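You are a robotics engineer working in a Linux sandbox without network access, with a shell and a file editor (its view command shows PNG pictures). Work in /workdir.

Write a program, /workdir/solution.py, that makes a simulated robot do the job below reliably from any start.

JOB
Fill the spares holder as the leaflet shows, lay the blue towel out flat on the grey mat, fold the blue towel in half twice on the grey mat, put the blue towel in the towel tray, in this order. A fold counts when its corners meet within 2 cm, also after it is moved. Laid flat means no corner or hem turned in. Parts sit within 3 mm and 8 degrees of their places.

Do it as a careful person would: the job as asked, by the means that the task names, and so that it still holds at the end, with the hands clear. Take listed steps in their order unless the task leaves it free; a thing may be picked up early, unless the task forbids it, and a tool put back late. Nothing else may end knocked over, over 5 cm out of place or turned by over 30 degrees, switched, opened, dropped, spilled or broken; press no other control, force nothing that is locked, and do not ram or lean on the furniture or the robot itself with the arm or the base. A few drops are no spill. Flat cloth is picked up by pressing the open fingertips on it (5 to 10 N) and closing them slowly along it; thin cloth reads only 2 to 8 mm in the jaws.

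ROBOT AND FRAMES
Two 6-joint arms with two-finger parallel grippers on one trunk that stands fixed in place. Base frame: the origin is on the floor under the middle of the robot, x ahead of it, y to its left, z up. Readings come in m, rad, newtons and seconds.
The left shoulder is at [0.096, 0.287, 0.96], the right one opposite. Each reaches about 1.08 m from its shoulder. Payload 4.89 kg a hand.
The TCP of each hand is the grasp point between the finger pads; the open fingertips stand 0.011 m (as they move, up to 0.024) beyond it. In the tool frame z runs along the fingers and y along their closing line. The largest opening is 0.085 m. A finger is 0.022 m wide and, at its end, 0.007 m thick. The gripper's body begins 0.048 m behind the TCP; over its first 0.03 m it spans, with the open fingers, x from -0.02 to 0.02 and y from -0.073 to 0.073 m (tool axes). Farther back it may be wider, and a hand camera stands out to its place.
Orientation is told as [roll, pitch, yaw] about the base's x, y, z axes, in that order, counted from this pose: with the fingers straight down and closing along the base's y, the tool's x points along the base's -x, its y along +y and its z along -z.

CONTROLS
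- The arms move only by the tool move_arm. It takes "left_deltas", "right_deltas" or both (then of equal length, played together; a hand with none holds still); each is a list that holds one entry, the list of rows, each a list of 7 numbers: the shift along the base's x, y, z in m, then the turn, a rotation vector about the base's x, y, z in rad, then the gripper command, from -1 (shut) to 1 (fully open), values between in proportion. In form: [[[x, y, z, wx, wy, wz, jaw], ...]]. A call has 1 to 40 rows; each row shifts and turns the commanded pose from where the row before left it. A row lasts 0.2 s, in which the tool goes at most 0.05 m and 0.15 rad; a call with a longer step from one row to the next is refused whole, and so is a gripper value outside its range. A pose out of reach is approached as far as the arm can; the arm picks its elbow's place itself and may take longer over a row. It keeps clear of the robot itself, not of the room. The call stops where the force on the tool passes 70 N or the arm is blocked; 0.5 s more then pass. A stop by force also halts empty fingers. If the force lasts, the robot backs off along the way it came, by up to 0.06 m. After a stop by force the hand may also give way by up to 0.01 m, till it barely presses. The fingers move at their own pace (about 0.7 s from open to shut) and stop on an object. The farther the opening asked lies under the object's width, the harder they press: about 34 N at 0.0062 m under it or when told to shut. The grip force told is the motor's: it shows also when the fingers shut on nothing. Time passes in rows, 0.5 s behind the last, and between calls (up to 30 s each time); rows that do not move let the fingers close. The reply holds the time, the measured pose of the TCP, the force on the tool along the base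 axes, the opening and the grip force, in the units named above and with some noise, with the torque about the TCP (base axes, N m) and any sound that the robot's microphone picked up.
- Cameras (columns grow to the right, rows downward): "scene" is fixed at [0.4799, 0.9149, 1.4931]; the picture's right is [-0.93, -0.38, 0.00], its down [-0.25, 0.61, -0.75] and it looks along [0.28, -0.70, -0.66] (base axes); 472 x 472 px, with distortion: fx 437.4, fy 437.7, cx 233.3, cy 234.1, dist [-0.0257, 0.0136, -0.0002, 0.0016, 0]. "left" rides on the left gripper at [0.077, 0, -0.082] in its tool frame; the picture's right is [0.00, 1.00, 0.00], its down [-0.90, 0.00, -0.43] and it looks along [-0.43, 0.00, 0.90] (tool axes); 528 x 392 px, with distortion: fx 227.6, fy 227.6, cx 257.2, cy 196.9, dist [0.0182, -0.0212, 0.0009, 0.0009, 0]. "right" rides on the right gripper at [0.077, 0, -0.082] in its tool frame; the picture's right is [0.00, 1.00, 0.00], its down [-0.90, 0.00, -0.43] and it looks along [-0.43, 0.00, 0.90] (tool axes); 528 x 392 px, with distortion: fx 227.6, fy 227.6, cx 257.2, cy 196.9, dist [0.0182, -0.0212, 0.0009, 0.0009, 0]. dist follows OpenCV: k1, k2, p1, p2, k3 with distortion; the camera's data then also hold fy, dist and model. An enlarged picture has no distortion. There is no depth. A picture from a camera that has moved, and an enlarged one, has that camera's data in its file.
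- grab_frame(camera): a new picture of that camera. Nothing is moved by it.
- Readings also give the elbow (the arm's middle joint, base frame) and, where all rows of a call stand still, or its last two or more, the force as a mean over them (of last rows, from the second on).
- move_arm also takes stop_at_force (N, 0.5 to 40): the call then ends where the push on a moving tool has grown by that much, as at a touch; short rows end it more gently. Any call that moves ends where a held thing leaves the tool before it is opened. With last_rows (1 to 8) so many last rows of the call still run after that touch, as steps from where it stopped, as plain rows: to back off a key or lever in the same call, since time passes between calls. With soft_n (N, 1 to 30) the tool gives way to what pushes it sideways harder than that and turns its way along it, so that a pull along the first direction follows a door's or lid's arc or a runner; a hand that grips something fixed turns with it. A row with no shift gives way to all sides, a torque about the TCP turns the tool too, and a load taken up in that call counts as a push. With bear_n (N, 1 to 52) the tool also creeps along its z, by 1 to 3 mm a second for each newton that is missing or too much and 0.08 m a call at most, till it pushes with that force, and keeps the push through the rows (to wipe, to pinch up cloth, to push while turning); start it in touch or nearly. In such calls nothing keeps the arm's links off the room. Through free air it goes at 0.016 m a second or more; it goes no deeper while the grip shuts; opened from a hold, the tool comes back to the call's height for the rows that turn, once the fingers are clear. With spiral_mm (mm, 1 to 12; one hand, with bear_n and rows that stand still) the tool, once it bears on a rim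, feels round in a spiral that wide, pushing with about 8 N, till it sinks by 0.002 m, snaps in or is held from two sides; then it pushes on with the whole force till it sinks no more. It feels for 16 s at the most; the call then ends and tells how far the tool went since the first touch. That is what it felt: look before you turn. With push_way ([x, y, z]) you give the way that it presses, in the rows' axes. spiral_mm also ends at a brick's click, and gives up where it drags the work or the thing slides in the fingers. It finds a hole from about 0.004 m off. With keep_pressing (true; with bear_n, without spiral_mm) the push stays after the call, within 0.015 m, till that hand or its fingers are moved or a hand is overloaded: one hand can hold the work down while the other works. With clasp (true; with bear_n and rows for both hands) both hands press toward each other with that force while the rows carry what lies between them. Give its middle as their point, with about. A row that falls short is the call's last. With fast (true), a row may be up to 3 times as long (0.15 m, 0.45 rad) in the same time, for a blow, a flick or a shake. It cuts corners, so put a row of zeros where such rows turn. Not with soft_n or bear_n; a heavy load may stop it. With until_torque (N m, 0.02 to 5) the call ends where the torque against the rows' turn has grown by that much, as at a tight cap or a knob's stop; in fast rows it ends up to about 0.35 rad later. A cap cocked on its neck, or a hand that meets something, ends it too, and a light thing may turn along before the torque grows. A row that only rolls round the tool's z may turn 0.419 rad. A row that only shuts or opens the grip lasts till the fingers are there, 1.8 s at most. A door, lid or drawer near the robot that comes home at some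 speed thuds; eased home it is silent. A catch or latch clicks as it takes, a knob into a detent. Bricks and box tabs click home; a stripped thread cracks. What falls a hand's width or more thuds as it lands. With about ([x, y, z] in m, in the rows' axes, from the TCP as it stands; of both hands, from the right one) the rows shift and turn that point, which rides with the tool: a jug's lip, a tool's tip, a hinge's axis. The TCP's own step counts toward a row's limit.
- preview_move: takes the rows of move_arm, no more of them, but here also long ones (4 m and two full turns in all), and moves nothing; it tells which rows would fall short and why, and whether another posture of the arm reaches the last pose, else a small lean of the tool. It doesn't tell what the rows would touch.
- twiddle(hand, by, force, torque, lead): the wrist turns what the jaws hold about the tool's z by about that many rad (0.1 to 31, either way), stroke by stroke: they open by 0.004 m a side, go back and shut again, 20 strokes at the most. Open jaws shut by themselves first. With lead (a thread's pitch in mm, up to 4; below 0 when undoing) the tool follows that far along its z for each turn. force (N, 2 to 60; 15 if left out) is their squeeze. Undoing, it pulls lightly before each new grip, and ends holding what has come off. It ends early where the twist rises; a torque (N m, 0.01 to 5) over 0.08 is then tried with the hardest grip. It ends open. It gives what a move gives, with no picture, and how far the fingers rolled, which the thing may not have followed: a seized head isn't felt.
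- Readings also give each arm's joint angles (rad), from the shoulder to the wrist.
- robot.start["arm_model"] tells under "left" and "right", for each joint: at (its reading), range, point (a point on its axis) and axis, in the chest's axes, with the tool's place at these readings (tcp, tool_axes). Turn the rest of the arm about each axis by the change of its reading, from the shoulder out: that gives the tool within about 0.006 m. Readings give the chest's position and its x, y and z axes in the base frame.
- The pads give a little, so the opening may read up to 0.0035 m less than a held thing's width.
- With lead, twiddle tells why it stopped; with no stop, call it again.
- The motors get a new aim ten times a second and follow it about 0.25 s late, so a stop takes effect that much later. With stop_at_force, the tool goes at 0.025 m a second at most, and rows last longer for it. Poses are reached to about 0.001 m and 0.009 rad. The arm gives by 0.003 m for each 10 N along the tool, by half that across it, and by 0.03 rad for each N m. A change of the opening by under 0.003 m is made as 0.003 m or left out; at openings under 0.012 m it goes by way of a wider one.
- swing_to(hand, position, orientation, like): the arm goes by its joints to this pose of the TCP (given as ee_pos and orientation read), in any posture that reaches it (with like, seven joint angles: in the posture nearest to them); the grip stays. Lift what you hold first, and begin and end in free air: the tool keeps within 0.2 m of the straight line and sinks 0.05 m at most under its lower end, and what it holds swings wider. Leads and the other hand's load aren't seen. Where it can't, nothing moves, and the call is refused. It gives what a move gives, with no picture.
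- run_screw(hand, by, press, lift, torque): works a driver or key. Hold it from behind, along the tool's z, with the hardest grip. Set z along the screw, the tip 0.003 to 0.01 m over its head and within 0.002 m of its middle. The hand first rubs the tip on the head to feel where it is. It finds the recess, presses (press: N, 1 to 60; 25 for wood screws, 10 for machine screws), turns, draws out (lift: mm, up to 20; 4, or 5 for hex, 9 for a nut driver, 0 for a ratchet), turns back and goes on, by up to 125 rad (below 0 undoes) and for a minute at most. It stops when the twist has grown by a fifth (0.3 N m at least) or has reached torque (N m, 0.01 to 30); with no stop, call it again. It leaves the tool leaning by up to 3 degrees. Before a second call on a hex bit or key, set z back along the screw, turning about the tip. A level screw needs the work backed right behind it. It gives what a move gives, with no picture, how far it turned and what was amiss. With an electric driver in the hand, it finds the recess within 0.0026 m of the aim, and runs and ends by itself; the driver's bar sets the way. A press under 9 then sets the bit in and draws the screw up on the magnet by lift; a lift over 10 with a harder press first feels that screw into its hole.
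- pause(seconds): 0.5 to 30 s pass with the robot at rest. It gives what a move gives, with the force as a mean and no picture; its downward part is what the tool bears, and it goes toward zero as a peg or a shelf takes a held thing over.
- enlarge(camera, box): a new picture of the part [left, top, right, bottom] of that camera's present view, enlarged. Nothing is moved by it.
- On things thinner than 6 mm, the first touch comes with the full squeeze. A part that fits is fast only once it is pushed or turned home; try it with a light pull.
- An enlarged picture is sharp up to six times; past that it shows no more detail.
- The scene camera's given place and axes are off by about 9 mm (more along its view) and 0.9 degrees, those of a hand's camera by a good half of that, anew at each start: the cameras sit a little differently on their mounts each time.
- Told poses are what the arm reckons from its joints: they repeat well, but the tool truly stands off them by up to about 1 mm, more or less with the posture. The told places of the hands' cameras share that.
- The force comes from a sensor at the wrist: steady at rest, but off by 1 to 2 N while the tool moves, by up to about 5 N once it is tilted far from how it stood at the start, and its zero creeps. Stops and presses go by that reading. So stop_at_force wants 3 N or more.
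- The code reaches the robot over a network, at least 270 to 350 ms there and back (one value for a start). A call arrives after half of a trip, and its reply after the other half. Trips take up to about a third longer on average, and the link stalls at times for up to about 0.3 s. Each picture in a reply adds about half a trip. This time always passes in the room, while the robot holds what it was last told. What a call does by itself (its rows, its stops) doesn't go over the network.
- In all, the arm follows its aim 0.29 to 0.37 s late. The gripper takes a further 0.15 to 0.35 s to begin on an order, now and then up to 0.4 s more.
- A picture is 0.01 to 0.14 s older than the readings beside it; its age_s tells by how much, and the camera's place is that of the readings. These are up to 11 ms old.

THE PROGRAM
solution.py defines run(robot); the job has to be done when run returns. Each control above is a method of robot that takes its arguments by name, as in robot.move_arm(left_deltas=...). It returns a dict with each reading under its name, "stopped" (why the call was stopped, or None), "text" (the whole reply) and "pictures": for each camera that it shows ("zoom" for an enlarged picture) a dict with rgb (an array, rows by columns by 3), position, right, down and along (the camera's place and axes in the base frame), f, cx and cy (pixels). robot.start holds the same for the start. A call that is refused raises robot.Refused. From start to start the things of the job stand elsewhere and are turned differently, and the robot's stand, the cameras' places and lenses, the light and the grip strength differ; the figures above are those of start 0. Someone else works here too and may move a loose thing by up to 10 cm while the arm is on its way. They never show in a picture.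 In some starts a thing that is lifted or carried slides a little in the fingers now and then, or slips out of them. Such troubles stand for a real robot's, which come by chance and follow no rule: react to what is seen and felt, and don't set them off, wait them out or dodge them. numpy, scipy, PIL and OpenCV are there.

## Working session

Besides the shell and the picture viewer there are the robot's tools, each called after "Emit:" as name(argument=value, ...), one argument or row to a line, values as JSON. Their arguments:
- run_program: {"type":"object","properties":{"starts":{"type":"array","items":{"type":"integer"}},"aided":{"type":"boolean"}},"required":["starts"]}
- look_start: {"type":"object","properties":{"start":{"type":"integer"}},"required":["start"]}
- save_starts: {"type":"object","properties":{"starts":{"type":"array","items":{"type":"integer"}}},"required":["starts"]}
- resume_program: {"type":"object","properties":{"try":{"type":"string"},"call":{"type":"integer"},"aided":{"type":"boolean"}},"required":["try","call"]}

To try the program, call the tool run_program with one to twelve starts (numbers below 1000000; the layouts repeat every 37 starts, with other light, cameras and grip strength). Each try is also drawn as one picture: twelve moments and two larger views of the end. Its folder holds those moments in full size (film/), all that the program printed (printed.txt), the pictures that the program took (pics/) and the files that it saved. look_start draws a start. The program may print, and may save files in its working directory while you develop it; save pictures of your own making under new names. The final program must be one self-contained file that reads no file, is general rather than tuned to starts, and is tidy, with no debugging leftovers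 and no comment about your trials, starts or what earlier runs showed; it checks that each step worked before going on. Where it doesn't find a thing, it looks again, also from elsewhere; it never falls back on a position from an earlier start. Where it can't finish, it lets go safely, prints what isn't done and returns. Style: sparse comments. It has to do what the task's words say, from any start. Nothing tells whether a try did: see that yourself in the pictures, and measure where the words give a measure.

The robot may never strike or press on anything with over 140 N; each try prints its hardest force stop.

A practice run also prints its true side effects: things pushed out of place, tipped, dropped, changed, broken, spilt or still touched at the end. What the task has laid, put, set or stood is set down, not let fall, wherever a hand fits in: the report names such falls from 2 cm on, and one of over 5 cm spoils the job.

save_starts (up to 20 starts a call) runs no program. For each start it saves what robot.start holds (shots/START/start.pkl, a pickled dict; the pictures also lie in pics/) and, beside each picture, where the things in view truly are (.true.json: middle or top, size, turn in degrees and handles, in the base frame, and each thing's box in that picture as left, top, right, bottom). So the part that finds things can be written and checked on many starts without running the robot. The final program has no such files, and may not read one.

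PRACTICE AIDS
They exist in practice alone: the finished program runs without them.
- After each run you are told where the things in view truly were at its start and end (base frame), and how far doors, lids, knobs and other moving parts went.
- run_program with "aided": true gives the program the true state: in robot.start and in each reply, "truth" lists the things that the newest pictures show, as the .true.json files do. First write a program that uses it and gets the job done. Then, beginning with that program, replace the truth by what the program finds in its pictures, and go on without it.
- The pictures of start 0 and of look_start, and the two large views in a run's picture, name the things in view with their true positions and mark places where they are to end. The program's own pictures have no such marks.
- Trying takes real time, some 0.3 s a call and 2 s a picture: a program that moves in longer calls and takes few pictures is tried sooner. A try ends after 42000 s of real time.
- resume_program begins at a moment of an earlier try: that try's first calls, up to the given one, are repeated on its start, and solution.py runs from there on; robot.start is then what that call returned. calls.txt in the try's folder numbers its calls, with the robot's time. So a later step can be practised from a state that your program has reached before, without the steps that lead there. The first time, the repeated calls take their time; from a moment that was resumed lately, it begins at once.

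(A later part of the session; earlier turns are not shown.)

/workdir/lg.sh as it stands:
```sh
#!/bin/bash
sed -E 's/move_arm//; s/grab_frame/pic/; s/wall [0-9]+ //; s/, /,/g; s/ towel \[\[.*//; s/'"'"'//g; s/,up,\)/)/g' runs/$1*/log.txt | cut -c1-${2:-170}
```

Emit:
run_program(
  starts=[1,12,16,17,18,20,21,22,23,24,25,26],
  aided=true,
)

```text
start 1: the program ran to its end; ended at 355 s after 174 calls; force stops 1, the hardest at 386 N; side effects: shop towel is still touched; picture: runs/022_start1/film.png
truly, at the start (base frame, m): wide torch cup middle [0.852, 0.4, 0.764], turned 67.0 degrees; wide torch cup middle [0.722, 0.393, 0.764], turned 57.0 degrees; gas lens middle [0.736, 0.456, 0.762], turned 146.0 degrees; gas lens middle [0.787, 0.414, 0.762], turned -144.0 degrees; gas lens middle [0.733, 0.592, 0.762], turned -129.0 degrees; small torch cup middle [0.798, 0.487, 0.763], turned -155.0 degrees; small torch cup middle [0.705, 0.335, 0.763], turned -107.0 degrees; small torch cup middle [0.808, 0.338, 0.763], turned -169.0 degrees; torch back cap middle [0.764, 0.343, 0.761], turned 23.0 degrees; torch back cap middle [0.684, 0.545, 0.761], turned 102.0 degrees; blue towel middle [0.762, -0.237, 0.755], its own corners [[0.732, -0.249, 0.741], [0.699, -0.292, 0.762], [0.716, -0.276, 0.753], [0.849, -0.139, 0.741]], 28% lying open; grey mat top [0.871, 0.1, 0.744], turned -90.0 degrees; towel tray top [1.021, -0.245, 0.744], turned -90.0 degrees
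truly, at the end (base frame, m): wide torch cup middle [0.852, 0.4, 0.764], turned 67.0 degrees; wide torch cup middle [0.722, 0.393, 0.764], turned 57.0 degrees; gas lens middle [0.736, 0.456, 0.762], turned 146.0 degrees; gas lens middle [0.787, 0.414, 0.762], turned -144.0 degrees; gas lens middle [0.733, 0.592, 0.762], turned -129.0 degrees; small torch cup middle [0.798, 0.487, 0.763], turned -155.0 degrees; small torch cup middle [0.705, 0.335, 0.763], turned -107.0 degrees; small torch cup middle [0.808, 0.338, 0.763], turned -169.0 degrees; torch back cap middle [0.764, 0.343, 0.761], turned 23.0 degrees; torch back cap middle [0.684, 0.545, 0.761], turned 102.0 degrees; blue towel middle [0.809, 0.162, 0.751], its own corners [[0.762, 0.249, 0.778], [0.767, 0.258, 0.745], [0.766, 0.179, 0.757], [0.74, 0.158, 0.757]], 27% lying open; grey mat top [0.871, 0.1, 0.744], turned -90.0 degrees; towel tray top [1.021, -0.245, 0.744], turned -90.0 degrees; leaflet middle [1.166, 0.42, 0.873], turned -89.0 degrees
stopped in row 16 (right hand): the force on the tool passed its limit at 386 N (the readings are from after the stop) (hand on the other arm); the commanded pose is now the measured one

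start 12: the program ran to its end; ended at 508 s after 246 calls; force stops 0; side effects: none; picture: runs/022_start12/film.png
truly, at the start (base frame, m): wide torch cup middle [0.714, 0.247, 0.764], turned -164.0 degrees; wide torch cup middle [0.702, 0.401, 0.764], turned -145.0 degrees; gas lens middle [0.719, 0.324, 0.762], turned -139.0 degrees; gas lens middle [0.833, 0.334, 0.762], turned -134.0 degrees; gas lens middle [0.721, 0.149, 0.762], turned 71.0 degrees; small torch cup middle [0.901, 0.365, 0.763], turned -31.0 degrees; small torch cup middle [0.81, 0.186, 0.763], turned 43.0 degrees; small torch cup middle [0.765, 0.3, 0.763], turned -9.0 degrees; torch back cap middle [0.853, 0.413, 0.761], turned 40.0 degrees; torch back cap middle [0.812, 0.227, 0.761], turned 82.0 degrees; blue towel middle [0.797, -0.514, 0.756], its own corners [[0.767, -0.522, 0.741], [0.74, -0.575, 0.767], [0.753, -0.545, 0.762], [0.863, -0.417, 0.741]], 28% lying open; grey mat top [0.871, -0.1, 0.744], turned -90.0 degrees; towel tray top [1.021, -0.445, 0.744], turned -90.0 degrees
truly, at the end (base frame, m): wide torch cup middle [0.714, 0.247, 0.764], turned -164.0 degrees; wide torch cup middle [0.702, 0.401, 0.764], turned -145.0 degrees; gas lens middle [0.719, 0.324, 0.762], turned -139.0 degrees; gas lens middle [0.833, 0.334, 0.762], turned -134.0 degrees; gas lens middle [0.721, 0.149, 0.762], turned 71.0 degrees; small torch cup middle [0.901, 0.365, 0.763], turned -31.0 degrees; small torch cup middle [0.81, 0.186, 0.763], turned 43.0 degrees; small torch cup middle [0.765, 0.3, 0.763], turned -9.0 degrees; torch back cap middle [0.853, 0.413, 0.761], turned 40.0 degrees; torch back cap middle [0.812, 0.227, 0.761], turned 82.0 degrees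; blue towel middle [1.069, -0.472, 0.754], its own corners [[1.035, -0.405, 0.759], [0.984, -0.414, 0.761], [0.971, -0.42, 0.745], [1.034, -0.407, 0.759]], 28% lying open; grey mat top [0.871, -0.1, 0.744], turned -90.0 degrees; towel tray top [1.021, -0.445, 0.744], turned -90.0 degrees; towel tray middle [1.021, -0.445, 0.755], turned -90.0 degrees
towel: the top layer would not be pinched

start 16: the program ran to its end; ended at 212 s after 106 calls; force stops 0; side effects: shop towel is still touched; picture: runs/022_start16/film.png
truly, at the start (base frame, m): wide torch cup middle [0.781, 0.445, 0.764], turned 85.0 degrees; wide torch cup middle [0.684, 0.306, 0.764], turned -172.0 degrees; gas lens middle [0.778, 0.565, 0.762], turned -39.0 degrees; gas lens middle [0.756, 0.318, 0.762], turned -107.0 degrees; gas lens middle [0.727, 0.424, 0.762], turned 158.0 degrees; small torch cup middle [0.683, 0.577, 0.763], turned -47.0 degrees; small torch cup middle [0.728, 0.547, 0.763], turned 83.0 degrees; small torch cup middle [0.716, 0.47, 0.763], turned -118.0 degrees; torch back cap middle [0.662, 0.393, 0.761], turned -68.0 degrees; torch back cap middle [0.8, 0.28, 0.761], turned 42.0 degrees; blue towel middle [0.72, -0.303, 0.758], its own corners [[0.692, -0.312, 0.741], [0.662, -0.36, 0.76], [0.663, -0.338, 0.76], [0.816, -0.223, 0.741]], 25% lying open; grey mat top [0.821, 0.05, 0.744], turned -90.0 degrees; towel tray top [0.973, -0.299, 0.744], turned -90.0 degrees
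truly, at the end (base frame, m): wide torch cup middle [0.781, 0.445, 0.764], turned 85.0 degrees; wide torch cup middle [0.684, 0.306, 0.764], turned -172.0 degrees; gas lens middle [0.778, 0.565, 0.762], turned -39.0 degrees; gas lens middle [0.756, 0.318, 0.762], turned -107.0 degrees; gas lens middle [0.727, 0.424, 0.762], turned 158.0 degrees; small torch cup middle [0.683, 0.577, 0.763], turned -47.0 degrees; small torch cup middle [0.728, 0.547, 0.763], turned 83.0 degrees; small torch cup middle [0.716, 0.47, 0.763], turned -118.0 degrees; torch back cap middle [0.662, 0.393, 0.761], turned -68.0 degrees; torch back cap middle [0.8, 0.28, 0.761], turned 42.0 degrees; blue towel middle [0.769, 0.06, 0.747], its own corners [[0.703, 0.209, 0.755], [0.7, 0.216, 0.745], [0.717, -0.074, 0.761], [0.72, -0.077, 0.77]], 51% lying open; grey mat top [0.821, 0.05, 0.744], turned -90.0 degrees; towel tray top [0.973, -0.299, 0.744], turned -90.0 degrees; towel tray middle [0.973, -0.299, 0.755], turned -90.0 degrees
the towel's corners would not be picked up

start 17: the program ran to its end; ended at 412 s after 202 calls; force stops 0; side effects: none; picture: runs/022_start17/film.png
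truly, at the start (base frame, m): wide torch cup middle [0.688, 0.443, 0.764], turned 124.0 degrees; wide torch cup middle [0.783, 0.268, 0.764], turned 78.0 degrees; gas lens middle [0.834, 0.564, 0.762], turned -132.0 degrees; gas lens middle [0.761, 0.474, 0.762], turned -177.0 degrees; gas lens middle [0.724, 0.327, 0.762], turned -40.0 degrees; small torch cup middle [0.722, 0.56, 0.763], turned 130.0 degrees; small torch cup middle [0.665, 0.297, 0.763], turned -129.0 degrees; small torch cup middle [0.639, 0.443, 0.763], turned -148.0 degrees; torch back cap middle [0.639, 0.347, 0.761], turned -104.0 degrees; torch back cap middle [0.673, 0.395, 0.761], turned 0.0 degrees; blue towel middle [0.747, -0.308, 0.756], its own corners [[0.726, -0.312, 0.741], [0.7, -0.376, 0.767], [0.698, -0.328, 0.767], [0.833, -0.218, 0.741]], 27% lying open; grey mat top [0.821, 0.05, 0.744], turned -90.0 degrees; towel tray top [0.971, -0.295, 0.744], turned -90.0 degrees
truly, at the end (base frame, m): wide torch cup middle [0.688, 0.443, 0.764], turned 124.0 degrees; wide torch cup middle [0.783, 0.268, 0.764], turned 78.0 degrees; gas lens middle [0.834, 0.564, 0.762], turned -132.0 degrees; gas lens middle [0.761, 0.474, 0.762], turned -177.0 degrees; gas lens middle [0.724, 0.327, 0.762], turned -40.0 degrees; small torch cup middle [0.722, 0.56, 0.763], turned 130.0 degrees; small torch cup middle [0.665, 0.297, 0.763], turned -129.0 degrees; small torch cup middle [0.639, 0.443, 0.763], turned -148.0 degrees; torch back cap middle [0.639, 0.347, 0.761], turned -104.0 degrees; torch back cap middle [0.673, 0.395, 0.761], turned 0.0 degrees; blue towel middle [0.977, -0.311, 0.751], its own corners [[0.962, -0.24, 0.749], [0.923, -0.228, 0.745], [0.931, -0.232, 0.756],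 [0.932, -0.226, 0.745]], 26% lying open; grey mat top [0.821, 0.05, 0.744], turned -90.0 degrees; towel tray top [0.971, -0.295, 0.744], turned -90.0 degrees; towel tray middle [0.971, -0.295, 0.755], turned -90.0 degrees

start 18: the program ran to its end; ended at 416 s after 209 calls; force stops 0; side effects: none; picture: runs/022_start18/film.png
truly, at the start (base frame, m): wide torch cup middle [0.674, 0.485, 0.764], turned -145.0 degrees; wide torch cup middle [0.606, 0.321, 0.764], turned 147.0 degrees; gas lens middle [0.686, 0.344, 0.762], turned 23.0 degrees; gas lens middle [0.777, 0.201, 0.762], turned -25.0 degrees; gas lens middle [0.656, 0.191, 0.762], turned -104.0 degrees; small torch cup middle [0.753, 0.288, 0.763], turned 136.0 degrees; small torch cup middle [0.703, 0.407, 0.763], turned 109.0 degrees; small torch cup middle [0.808, 0.278, 0.763], turned -111.0 degrees; torch back cap middle [0.699, 0.297, 0.761], turned -118.0 degrees; torch back cap middle [0.718, 0.191, 0.761], turned 96.0 degrees; blue towel middle [0.716, -0.389, 0.756], its own corners [[0.699, -0.394, 0.741], [0.661, -0.448, 0.758], [0.662, -0.453, 0.757], [0.831, -0.321, 0.741]], 29% lying open; grey mat top [0.821, -0.05, 0.744], turned -90.0 degrees; towel tray top [0.973, -0.394, 0.744], turned -90.0 degrees
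truly, at the end (base frame, m): wide torch cup middle [0.674, 0.485, 0.764], turned -145.0 degrees; wide torch cup middle [0.606, 0.321, 0.764], turned 147.0 degrees; gas lens middle [0.686, 0.344, 0.762], turned 23.0 degrees; gas lens middle [0.777, 0.201, 0.762], turned -25.0 degrees; gas lens middle [0.656, 0.191, 0.762], turned -104.0 degrees; small torch cup middle [0.753, 0.288, 0.763], turned 136.0 degrees; small torch cup middle [0.703, 0.407, 0.763], turned 109.0 degrees; small torch cup middle [0.808, 0.278, 0.763], turned -111.0 degrees; torch back cap middle [0.699, 0.297, 0.761], turned -118.0 degrees; torch back cap middle [0.718, 0.191, 0.761], turned 96.0 degrees; blue towel middle [0.979, -0.389, 0.75], its own corners [[0.946, -0.312, 0.752], [0.923, -0.305, 0.756], [0.971, -0.334, 0.762], [0.944, -0.32, 0.751]], 26% lying open; grey mat top [0.821, -0.05, 0.744], turned -90.0 degrees; towel tray top [0.973, -0.394, 0.744], turned -90.0 degrees; towel tray middle [0.973, -0.394, 0.755], turned -90.0 degrees

start 20: the program ran to its end; ended at 357 s after 180 calls; force stops 1, the hardest at 83 N; side effects: shop towel is still touched; picture: runs/022_start20/film.png
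truly, at the start (base frame, m): wide torch cup middle [0.638, 0.366, 0.764], turned 152.0 degrees; wide torch cup middle [0.703, 0.414, 0.764], turned -145.0 degrees; gas lens middle [0.704, 0.285, 0.762], turned 129.0 degrees; gas lens middle [0.777, 0.282, 0.762], turned -64.0 degrees; gas lens middle [0.677, 0.468, 0.762], turned 13.0 degrees; small torch cup middle [0.736, 0.325, 0.763], turned -91.0 degrees; small torch cup middle [0.785, 0.361, 0.763], turned -48.0 degrees; small torch cup middle [0.754, 0.491, 0.763], turned 143.0 degrees; torch back cap middle [0.705, 0.359, 0.761], turned 96.0 degrees; torch back cap middle [0.759, 0.552, 0.761], turned -43.0 degrees; blue towel middle [0.743, -0.352, 0.759], its own corners [[0.726, -0.353, 0.741], [0.707, -0.419, 0.766], [0.794, -0.369, 0.798], [0.827, -0.269, 0.741]], 28% lying open; grey mat top [0.821, 0.0, 0.744], turned -90.0 degrees; towel tray top [0.971, -0.345, 0.744], turned -90.0 degrees
truly, at the end (base frame, m): wide torch cup middle [0.638, 0.366, 0.764], turned 152.0 degrees; wide torch cup middle [0.703, 0.414, 0.764], turned -145.0 degrees; gas lens middle [0.704, 0.285, 0.762], turned 129.0 degrees; gas lens middle [0.777, 0.282, 0.762], turned -64.0 degrees; gas lens middle [0.677, 0.468, 0.762], turned 13.0 degrees; small torch cup middle [0.736, 0.325, 0.763], turned -91.0 degrees; small torch cup middle [0.785, 0.361, 0.763], turned -48.0 degrees; small torch cup middle [0.754, 0.491, 0.763], turned 143.0 degrees; torch back cap middle [0.705, 0.359, 0.761], turned 96.0 degrees; torch back cap middle [0.759, 0.552, 0.761], turned -43.0 degrees; blue towel middle [0.727, 0.05, 0.753], its own corners [[0.672, 0.154, 0.758], [0.715, 0.164, 0.745], [0.662, -0.059, 0.755], [0.631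, 0.002, 0.754]], 30% lying open; grey mat top [0.821, 0.0, 0.744], turned -90.0 degrees; towel tray top [0.971, -0.345, 0.744], turned -90.0 degrees; towel tray middle [0.971, -0.345, 0.755], turned -90.0 degrees
towel: the towel is no longer where it lay
the towel's crease would not be picked up

start 21: the program ran to its end; ended at 329 s after 165 calls; force stops 0; side effects: shop towel is still touched; picture: runs/022_start21/film.png
truly, at the start (base frame, m): wide torch cup middle [0.748, 0.244, 0.764], turned 128.0 degrees; wide torch cup middle [0.799, 0.507, 0.764], turned 34.0 degrees; gas lens middle [0.79, 0.398, 0.762], turned -19.0 degrees; gas lens middle [0.877, 0.536, 0.762], turned -142.0 degrees; gas lens middle [0.735, 0.381, 0.762], turned 97.0 degrees; small torch cup middle [0.812, 0.242, 0.763], turned -137.0 degrees; small torch cup middle [0.75, 0.422, 0.763], turned 81.0 degrees; small torch cup middle [0.834, 0.438, 0.763], turned 99.0 degrees; torch back cap middle [0.752, 0.309, 0.761], turned 174.0 degrees; torch back cap middle [0.69, 0.282, 0.761], turned 100.0 degrees; blue towel middle [0.748, -0.36, 0.758], its own corners [[0.73, -0.368, 0.741], [0.701, -0.421, 0.761], [0.704, -0.413, 0.761], [0.822, -0.277, 0.741]], 24% lying open; grey mat top [0.871, 0.0, 0.744], turned -90.0 degrees; towel tray top [1.021, -0.345, 0.744], turned -90.0 degrees
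truly, at the end (base frame, m): wide torch cup middle [0.748, 0.244, 0.764], turned 128.0 degrees; wide torch cup middle [0.799, 0.507, 0.764], turned 34.0 degrees; gas lens middle [0.79, 0.398, 0.762], turned -19.0 degrees; gas lens middle [0.877, 0.536, 0.762], turned -142.0 degrees; gas lens middle [0.735, 0.381, 0.762], turned 97.0 degrees; small torch cup middle [0.812, 0.242, 0.763], turned -137.0 degrees; small torch cup middle [0.75, 0.422, 0.763], turned 81.0 degrees; small torch cup middle [0.834, 0.438, 0.763], turned 99.0 degrees; torch back cap middle [0.752, 0.309, 0.761], turned 174.0 degrees; torch back cap middle [0.69, 0.282, 0.761], turned 100.0 degrees; blue towel middle [0.823, -0.029, 0.749], its own corners [[0.749, 0.117, 0.769], [0.776, 0.116, 0.745], [0.792, -0.191, 0.745], [0.76, -0.152, 0.766]], 52% lying open; grey mat top [0.871, 0.0, 0.744], turned -90.0 degrees; towel tray top [1.021, -0.345, 0.744], turned -90.0 degrees; towel tray middle [1.021, -0.345, 0.755], turned -90.0 degrees
the towel's corners would not be picked up

start 22: the program ran to its end; ended at 523 s after 247 calls; force stops 0; side effects: none; picture: runs/022_start22/film.png
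truly, at the start (base frame, m): wide torch cup middle [0.68, 0.539, 0.764], turned -71.0 degrees; wide torch cup middle [0.771, 0.273, 0.764], turned 85.0 degrees; gas lens middle [0.701, 0.261, 0.762], turned 63.0 degrees; gas lens middle [0.662, 0.408, 0.762], turned -151.0 degrees; gas lens middle [0.729, 0.329, 0.762], turned -11.0 degrees; small torch cup middle [0.671, 0.476, 0.763], turned 123.0 degrees; small torch cup middle [0.629, 0.33, 0.763], turned 175.0 degrees; small torch cup middle [0.632, 0.251, 0.763], turned -32.0 degrees; torch back cap middle [0.844, 0.516, 0.761], turned 131.0 degrees; torch back cap middle [0.612, 0.427, 0.761], turned -170.0 degrees; blue towel middle [0.734, -0.358, 0.756], its own corners [[0.715, -0.361, 0.741], [0.682, -0.417, 0.749], [0.677, -0.409, 0.755], [0.836, -0.282, 0.741]], 26% lying open; grey mat top [0.821, 0.0, 0.744], turned -90.0 degrees; towel tray top [0.971, -0.345, 0.744], turned -90.0 degrees
truly, at the end (base frame, m): wide torch cup middle [0.68, 0.539, 0.764], turned -71.0 degrees; wide torch cup middle [0.771, 0.273, 0.764], turned 85.0 degrees; gas lens middle [0.701, 0.261, 0.762], turned 63.0 degrees; gas lens middle [0.662, 0.408, 0.762], turned -151.0 degrees; gas lens middle [0.729, 0.329, 0.762], turned -11.0 degrees; small torch cup middle [0.671, 0.476, 0.763], turned 123.0 degrees; small torch cup middle [0.629, 0.33, 0.763], turned 175.0 degrees; small torch cup middle [0.632, 0.251, 0.763], turned -32.0 degrees; torch back cap middle [0.844, 0.516, 0.761], turned 131.0 degrees; torch back cap middle [0.612, 0.427, 0.761], turned -170.0 degrees; blue towel middle [1.002, -0.353, 0.75], its own corners [[0.955, -0.286, 0.762], [0.937, -0.288, 0.759], [0.971, -0.304, 0.759], [0.96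, -0.284, 0.762]], 28% lying open; grey mat top [0.821, 0.0, 0.744], turned -90.0 degrees; towel tray top [0.971, -0.345, 0.744], turned -90.0 degrees; towel tray middle [0.971, -0.345, 0.755], turned -90.0 degrees
towel: stopped in row 9 (right hand): the held thing left the tool; the commanded pose is now the measured one

start 23: the program ran to its end; ended at 349 s after 174 calls; force stops 1, the hardest at 87 N; side effects: shop towel is still touched; picture: runs/022_start23/film.png
truly, at the start (base frame, m): wide torch cup middle [0.803, 0.283, 0.764], turned 79.0 degrees; wide torch cup middle [0.65, 0.269, 0.764], turned 125.0 degrees; gas lens middle [0.742, 0.404, 0.762], turned 53.0 degrees; gas lens middle [0.757, 0.348, 0.762], turned 148.0 degrees; gas lens middle [0.718, 0.24, 0.762], turned -37.0 degrees; small torch cup middle [0.713, 0.469, 0.763], turned 61.0 degrees; small torch cup middle [0.654, 0.393, 0.763], turned -126.0 degrees; small torch cup middle [0.65, 0.219, 0.763], turned -43.0 degrees; torch back cap middle [0.697, 0.288, 0.761], turned -157.0 degrees; torch back cap middle [0.913, 0.51, 0.761], turned 166.0 degrees; blue towel middle [0.725, -0.362, 0.756], its own corners [[0.705, -0.361, 0.741], [0.671, -0.416, 0.75], [0.672, -0.403, 0.753], [0.812, -0.284, 0.741]], 25% lying open; grey mat top [0.821, 0.0, 0.744], turned -90.0 degrees; towel tray top [0.971, -0.345, 0.744], turned -90.0 degrees; towel tray middle [0.971, -0.345, 0.755], turned -90.0 degrees
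truly, at the end (base frame, m): wide torch cup middle [0.803, 0.283, 0.764], turned 79.0 degrees; wide torch cup middle [0.65, 0.269, 0.764], turned 125.0 degrees; gas lens middle [0.742, 0.404, 0.762], turned 53.0 degrees; gas lens middle [0.757, 0.348, 0.762], turned 148.0 degrees; gas lens middle [0.718, 0.24, 0.762], turned -37.0 degrees; small torch cup middle [0.713, 0.469, 0.763], turned 61.0 degrees; small torch cup middle [0.654, 0.393, 0.763], turned -126.0 degrees; small torch cup middle [0.65, 0.22, 0.763], turned -43.0 degrees; torch back cap middle [0.697, 0.288, 0.761], turned -157.0 degrees; torch back cap middle [0.913, 0.51, 0.761], turned 166.0 degrees; blue towel middle [0.814, 0.06, 0.764], its own corners [[0.857, 0.18, 0.76], [0.829, 0.17, 0.745], [0.829, -0.026, 0.827], [0.803, 0.015, 0.784]], 25% lying open; grey mat top [0.821, 0.0, 0.744], turned -90.0 degrees; towel tray top [0.971, -0.345, 0.744], turned -90.0 degrees; leaflet middle [1.151, 0.247, 0.873], turned -87.0 degrees; towel tray middle [0.971, -0.345, 0.755], turned -90.0 degrees
stopped in row 9 (right hand): the force on the tool passed its limit at 87 N (the readings are from after the stop) (hand on the other arm); the commanded pose is now the measured one

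start 24: the program ran to its end; ended at 439 s after 207 calls; force stops 0; side effects: none; picture: runs/022_start24/film.png
truly, at the start (base frame, m): wide torch cup middle [0.724, 0.254, 0.764], turned 167.0 degrees; wide torch cup middle [0.67, 0.266, 0.764], turned -26.0 degrees; gas lens middle [0.61, 0.237, 0.762], turned -8.0 degrees; gas lens middle [0.925, 0.508, 0.762], turned -173.0 degrees; gas lens middle [0.696, 0.449, 0.762], turned -105.0 degrees; small torch cup middle [0.779, 0.294, 0.763], turned 145.0 degrees; small torch cup middle [0.649, 0.316, 0.763], turned -123.0 degrees; small torch cup middle [0.786, 0.387, 0.763], turned -22.0 degrees; torch back cap middle [0.679, 0.509, 0.761], turned 56.0 degrees; torch back cap middle [0.635, 0.37, 0.761], turned -144.0 degrees; blue towel middle [0.716, -0.39, 0.758], its own corners [[0.684, -0.401, 0.741], [0.691, -0.473, 0.748], [0.67, -0.412, 0.765], [0.815, -0.335, 0.741]], 25% lying open; grey mat top [0.821, 0.0, 0.744], turned -90.0 degrees; towel tray top [0.971, -0.345, 0.744], turned -90.0 degrees; towel tray middle [0.971, -0.345, 0.755], turned -90.0 degrees
truly, at the end (base frame, m): wide torch cup middle [0.724, 0.254, 0.764], turned 167.0 degrees; wide torch cup middle [0.67, 0.266, 0.764], turned -26.0 degrees; gas lens middle [0.61, 0.237, 0.762], turned -8.0 degrees; gas lens middle [0.925, 0.508, 0.762], turned -173.0 degrees; gas lens middle [0.696, 0.449, 0.762], turned -105.0 degrees; small torch cup middle [0.779, 0.294, 0.763], turned 145.0 degrees; small torch cup middle [0.649, 0.316, 0.763], turned -123.0 degrees; small torch cup middle [0.786, 0.387, 0.763], turned -22.0 degrees; torch back cap middle [0.679, 0.509, 0.761], turned 56.0 degrees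; torch back cap middle [0.635, 0.37, 0.761], turned -144.0 degrees; blue towel middle [0.963, -0.34, 0.751], its own corners [[0.946, -0.262, 0.75], [0.909, -0.267, 0.745], [0.941, -0.283, 0.751], [0.92, -0.27, 0.749]], 25% lying open; grey mat top [0.821, 0.0, 0.744], turned -90.0 degrees; towel tray top [0.971, -0.345, 0.744], turned -90.0 degrees; towel tray middle [0.971, -0.345, 0.755], turned -90.0 degrees

start 25: the program ran to its end; ended at 402 s after 195 calls; force stops 0; side effects: none; picture: runs/022_start25/film.png
truly, at the start (base frame, m): wide torch cup middle [0.754, 0.357, 0.764], turned -4.0 degrees; wide torch cup middle [0.777, 0.299, 0.764], turned -116.0 degrees; gas lens middle [0.691, 0.32, 0.762], turned 179.0 degrees; gas lens middle [0.637, 0.262, 0.762], turned 110.0 degrees; gas lens middle [0.772, 0.249, 0.762], turned -161.0 degrees; small torch cup middle [0.777, 0.441, 0.763], turned 152.0 degrees; small torch cup middle [0.642, 0.449, 0.763], turned -86.0 degrees; small torch cup middle [0.647, 0.339, 0.763], turned 126.0 degrees; torch back cap middle [0.785, 0.484, 0.761], turned -161.0 degrees; torch back cap middle [0.709, 0.229, 0.761], turned 40.0 degrees; blue towel middle [0.716, -0.341, 0.755], its own corners [[0.695, -0.338, 0.741], [0.657, -0.392, 0.753], [0.673, -0.375, 0.75], [0.803, -0.265, 0.741]], 28% lying open; grey mat top [0.821, 0.0, 0.744], turned -90.0 degrees; towel tray top [0.971, -0.345, 0.744], turned -90.0 degrees
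truly, at the end (base frame, m): wide torch cup middle [0.754, 0.357, 0.764], turned -4.0 degrees; wide torch cup middle [0.777, 0.299, 0.764], turned -116.0 degrees; gas lens middle [0.691, 0.32, 0.762], turned 179.0 degrees; gas lens middle [0.637, 0.262, 0.762], turned 110.0 degrees; gas lens middle [0.772, 0.249, 0.762], turned -161.0 degrees; small torch cup middle [0.777, 0.441, 0.763], turned 152.0 degrees; small torch cup middle [0.642, 0.449, 0.763], turned -86.0 degrees; small torch cup middle [0.647, 0.339, 0.763], turned 126.0 degrees; torch back cap middle [0.785, 0.484, 0.761], turned -161.0 degrees; torch back cap middle [0.709, 0.229, 0.761], turned 40.0 degrees; blue towel middle [0.964, -0.354, 0.753], its own corners [[0.974, -0.27, 0.762], [0.944, -0.251, 0.745], [1.014, -0.436, 0.762], [0.937, -0.277, 0.77]], 25% lying open; grey mat top [0.821, 0.0, 0.744], turned -90.0 degrees; towel tray top [0.971, -0.347, 0.744], turned -90.0 degrees; towel tray middle [0.971, -0.347, 0.755], turned -90.0 degrees

start 26: the program ran to its end; ended at 434 s after 205 calls; force stops 0; side effects: none; picture: runs/022_start26/film.png
truly, at the start (base frame, m): wide torch cup middle [0.648, 0.145, 0.764], turned 153.0 degrees; wide torch cup middle [0.776, 0.298, 0.764], turned 136.0 degrees; gas lens middle [0.788, 0.151, 0.762], turned 25.0 degrees; gas lens middle [0.785, 0.229, 0.762], turned -34.0 degrees; gas lens middle [0.731, 0.224, 0.762], turned -121.0 degrees; small torch cup middle [0.678, 0.236, 0.763], turned -22.0 degrees; small torch cup middle [0.786, 0.37, 0.763], turned 177.0 degrees; small torch cup middle [0.765, 0.445, 0.763], turned 169.0 degrees; torch back cap middle [0.701, 0.18, 0.761], turned -159.0 degrees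; torch back cap middle [0.695, 0.281, 0.761], turned -25.0 degrees; blue towel middle [0.722, -0.471, 0.757], its own corners [[0.706, -0.481, 0.745], [0.681, -0.537, 0.759], [0.69, -0.526, 0.754], [0.786, -0.379, 0.741]], 26% lying open; grey mat top [0.821, -0.1, 0.744], turned -90.0 degrees; towel tray top [0.971, -0.445, 0.744], turned -90.0 degrees
truly, at the end (base frame, m): wide torch cup middle [0.648, 0.145, 0.764], turned 153.0 degrees; wide torch cup middle [0.776, 0.298, 0.764], turned 136.0 degrees; gas lens middle [0.788, 0.151, 0.762], turned 25.0 degrees; gas lens middle [0.785, 0.229, 0.762], turned -34.0 degrees; gas lens middle [0.731, 0.224, 0.762], turned -121.0 degrees; small torch cup middle [0.678, 0.236, 0.763], turned -22.0 degrees; small torch cup middle [0.786, 0.37, 0.763], turned 177.0 degrees; small torch cup middle [0.765, 0.445, 0.763], turned 169.0 degrees; torch back cap middle [0.701, 0.18, 0.761], turned -159.0 degrees; torch back cap middle [0.695, 0.281, 0.761], turned -25.0 degrees; blue towel middle [0.995, -0.47, 0.754], its own corners [[0.932, -0.404, 0.747], [0.936, -0.436, 0.764], [0.908, -0.418, 0.778], [0.951, -0.414, 0.774]], 24% lying open; grey mat top [0.821, -0.1, 0.744], turned -90.0 degrees; towel tray top [0.971, -0.445, 0.744], turned -90.0 degrees; towel tray middle [0.971, -0.445, 0.755], turned -90.0 degrees
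```

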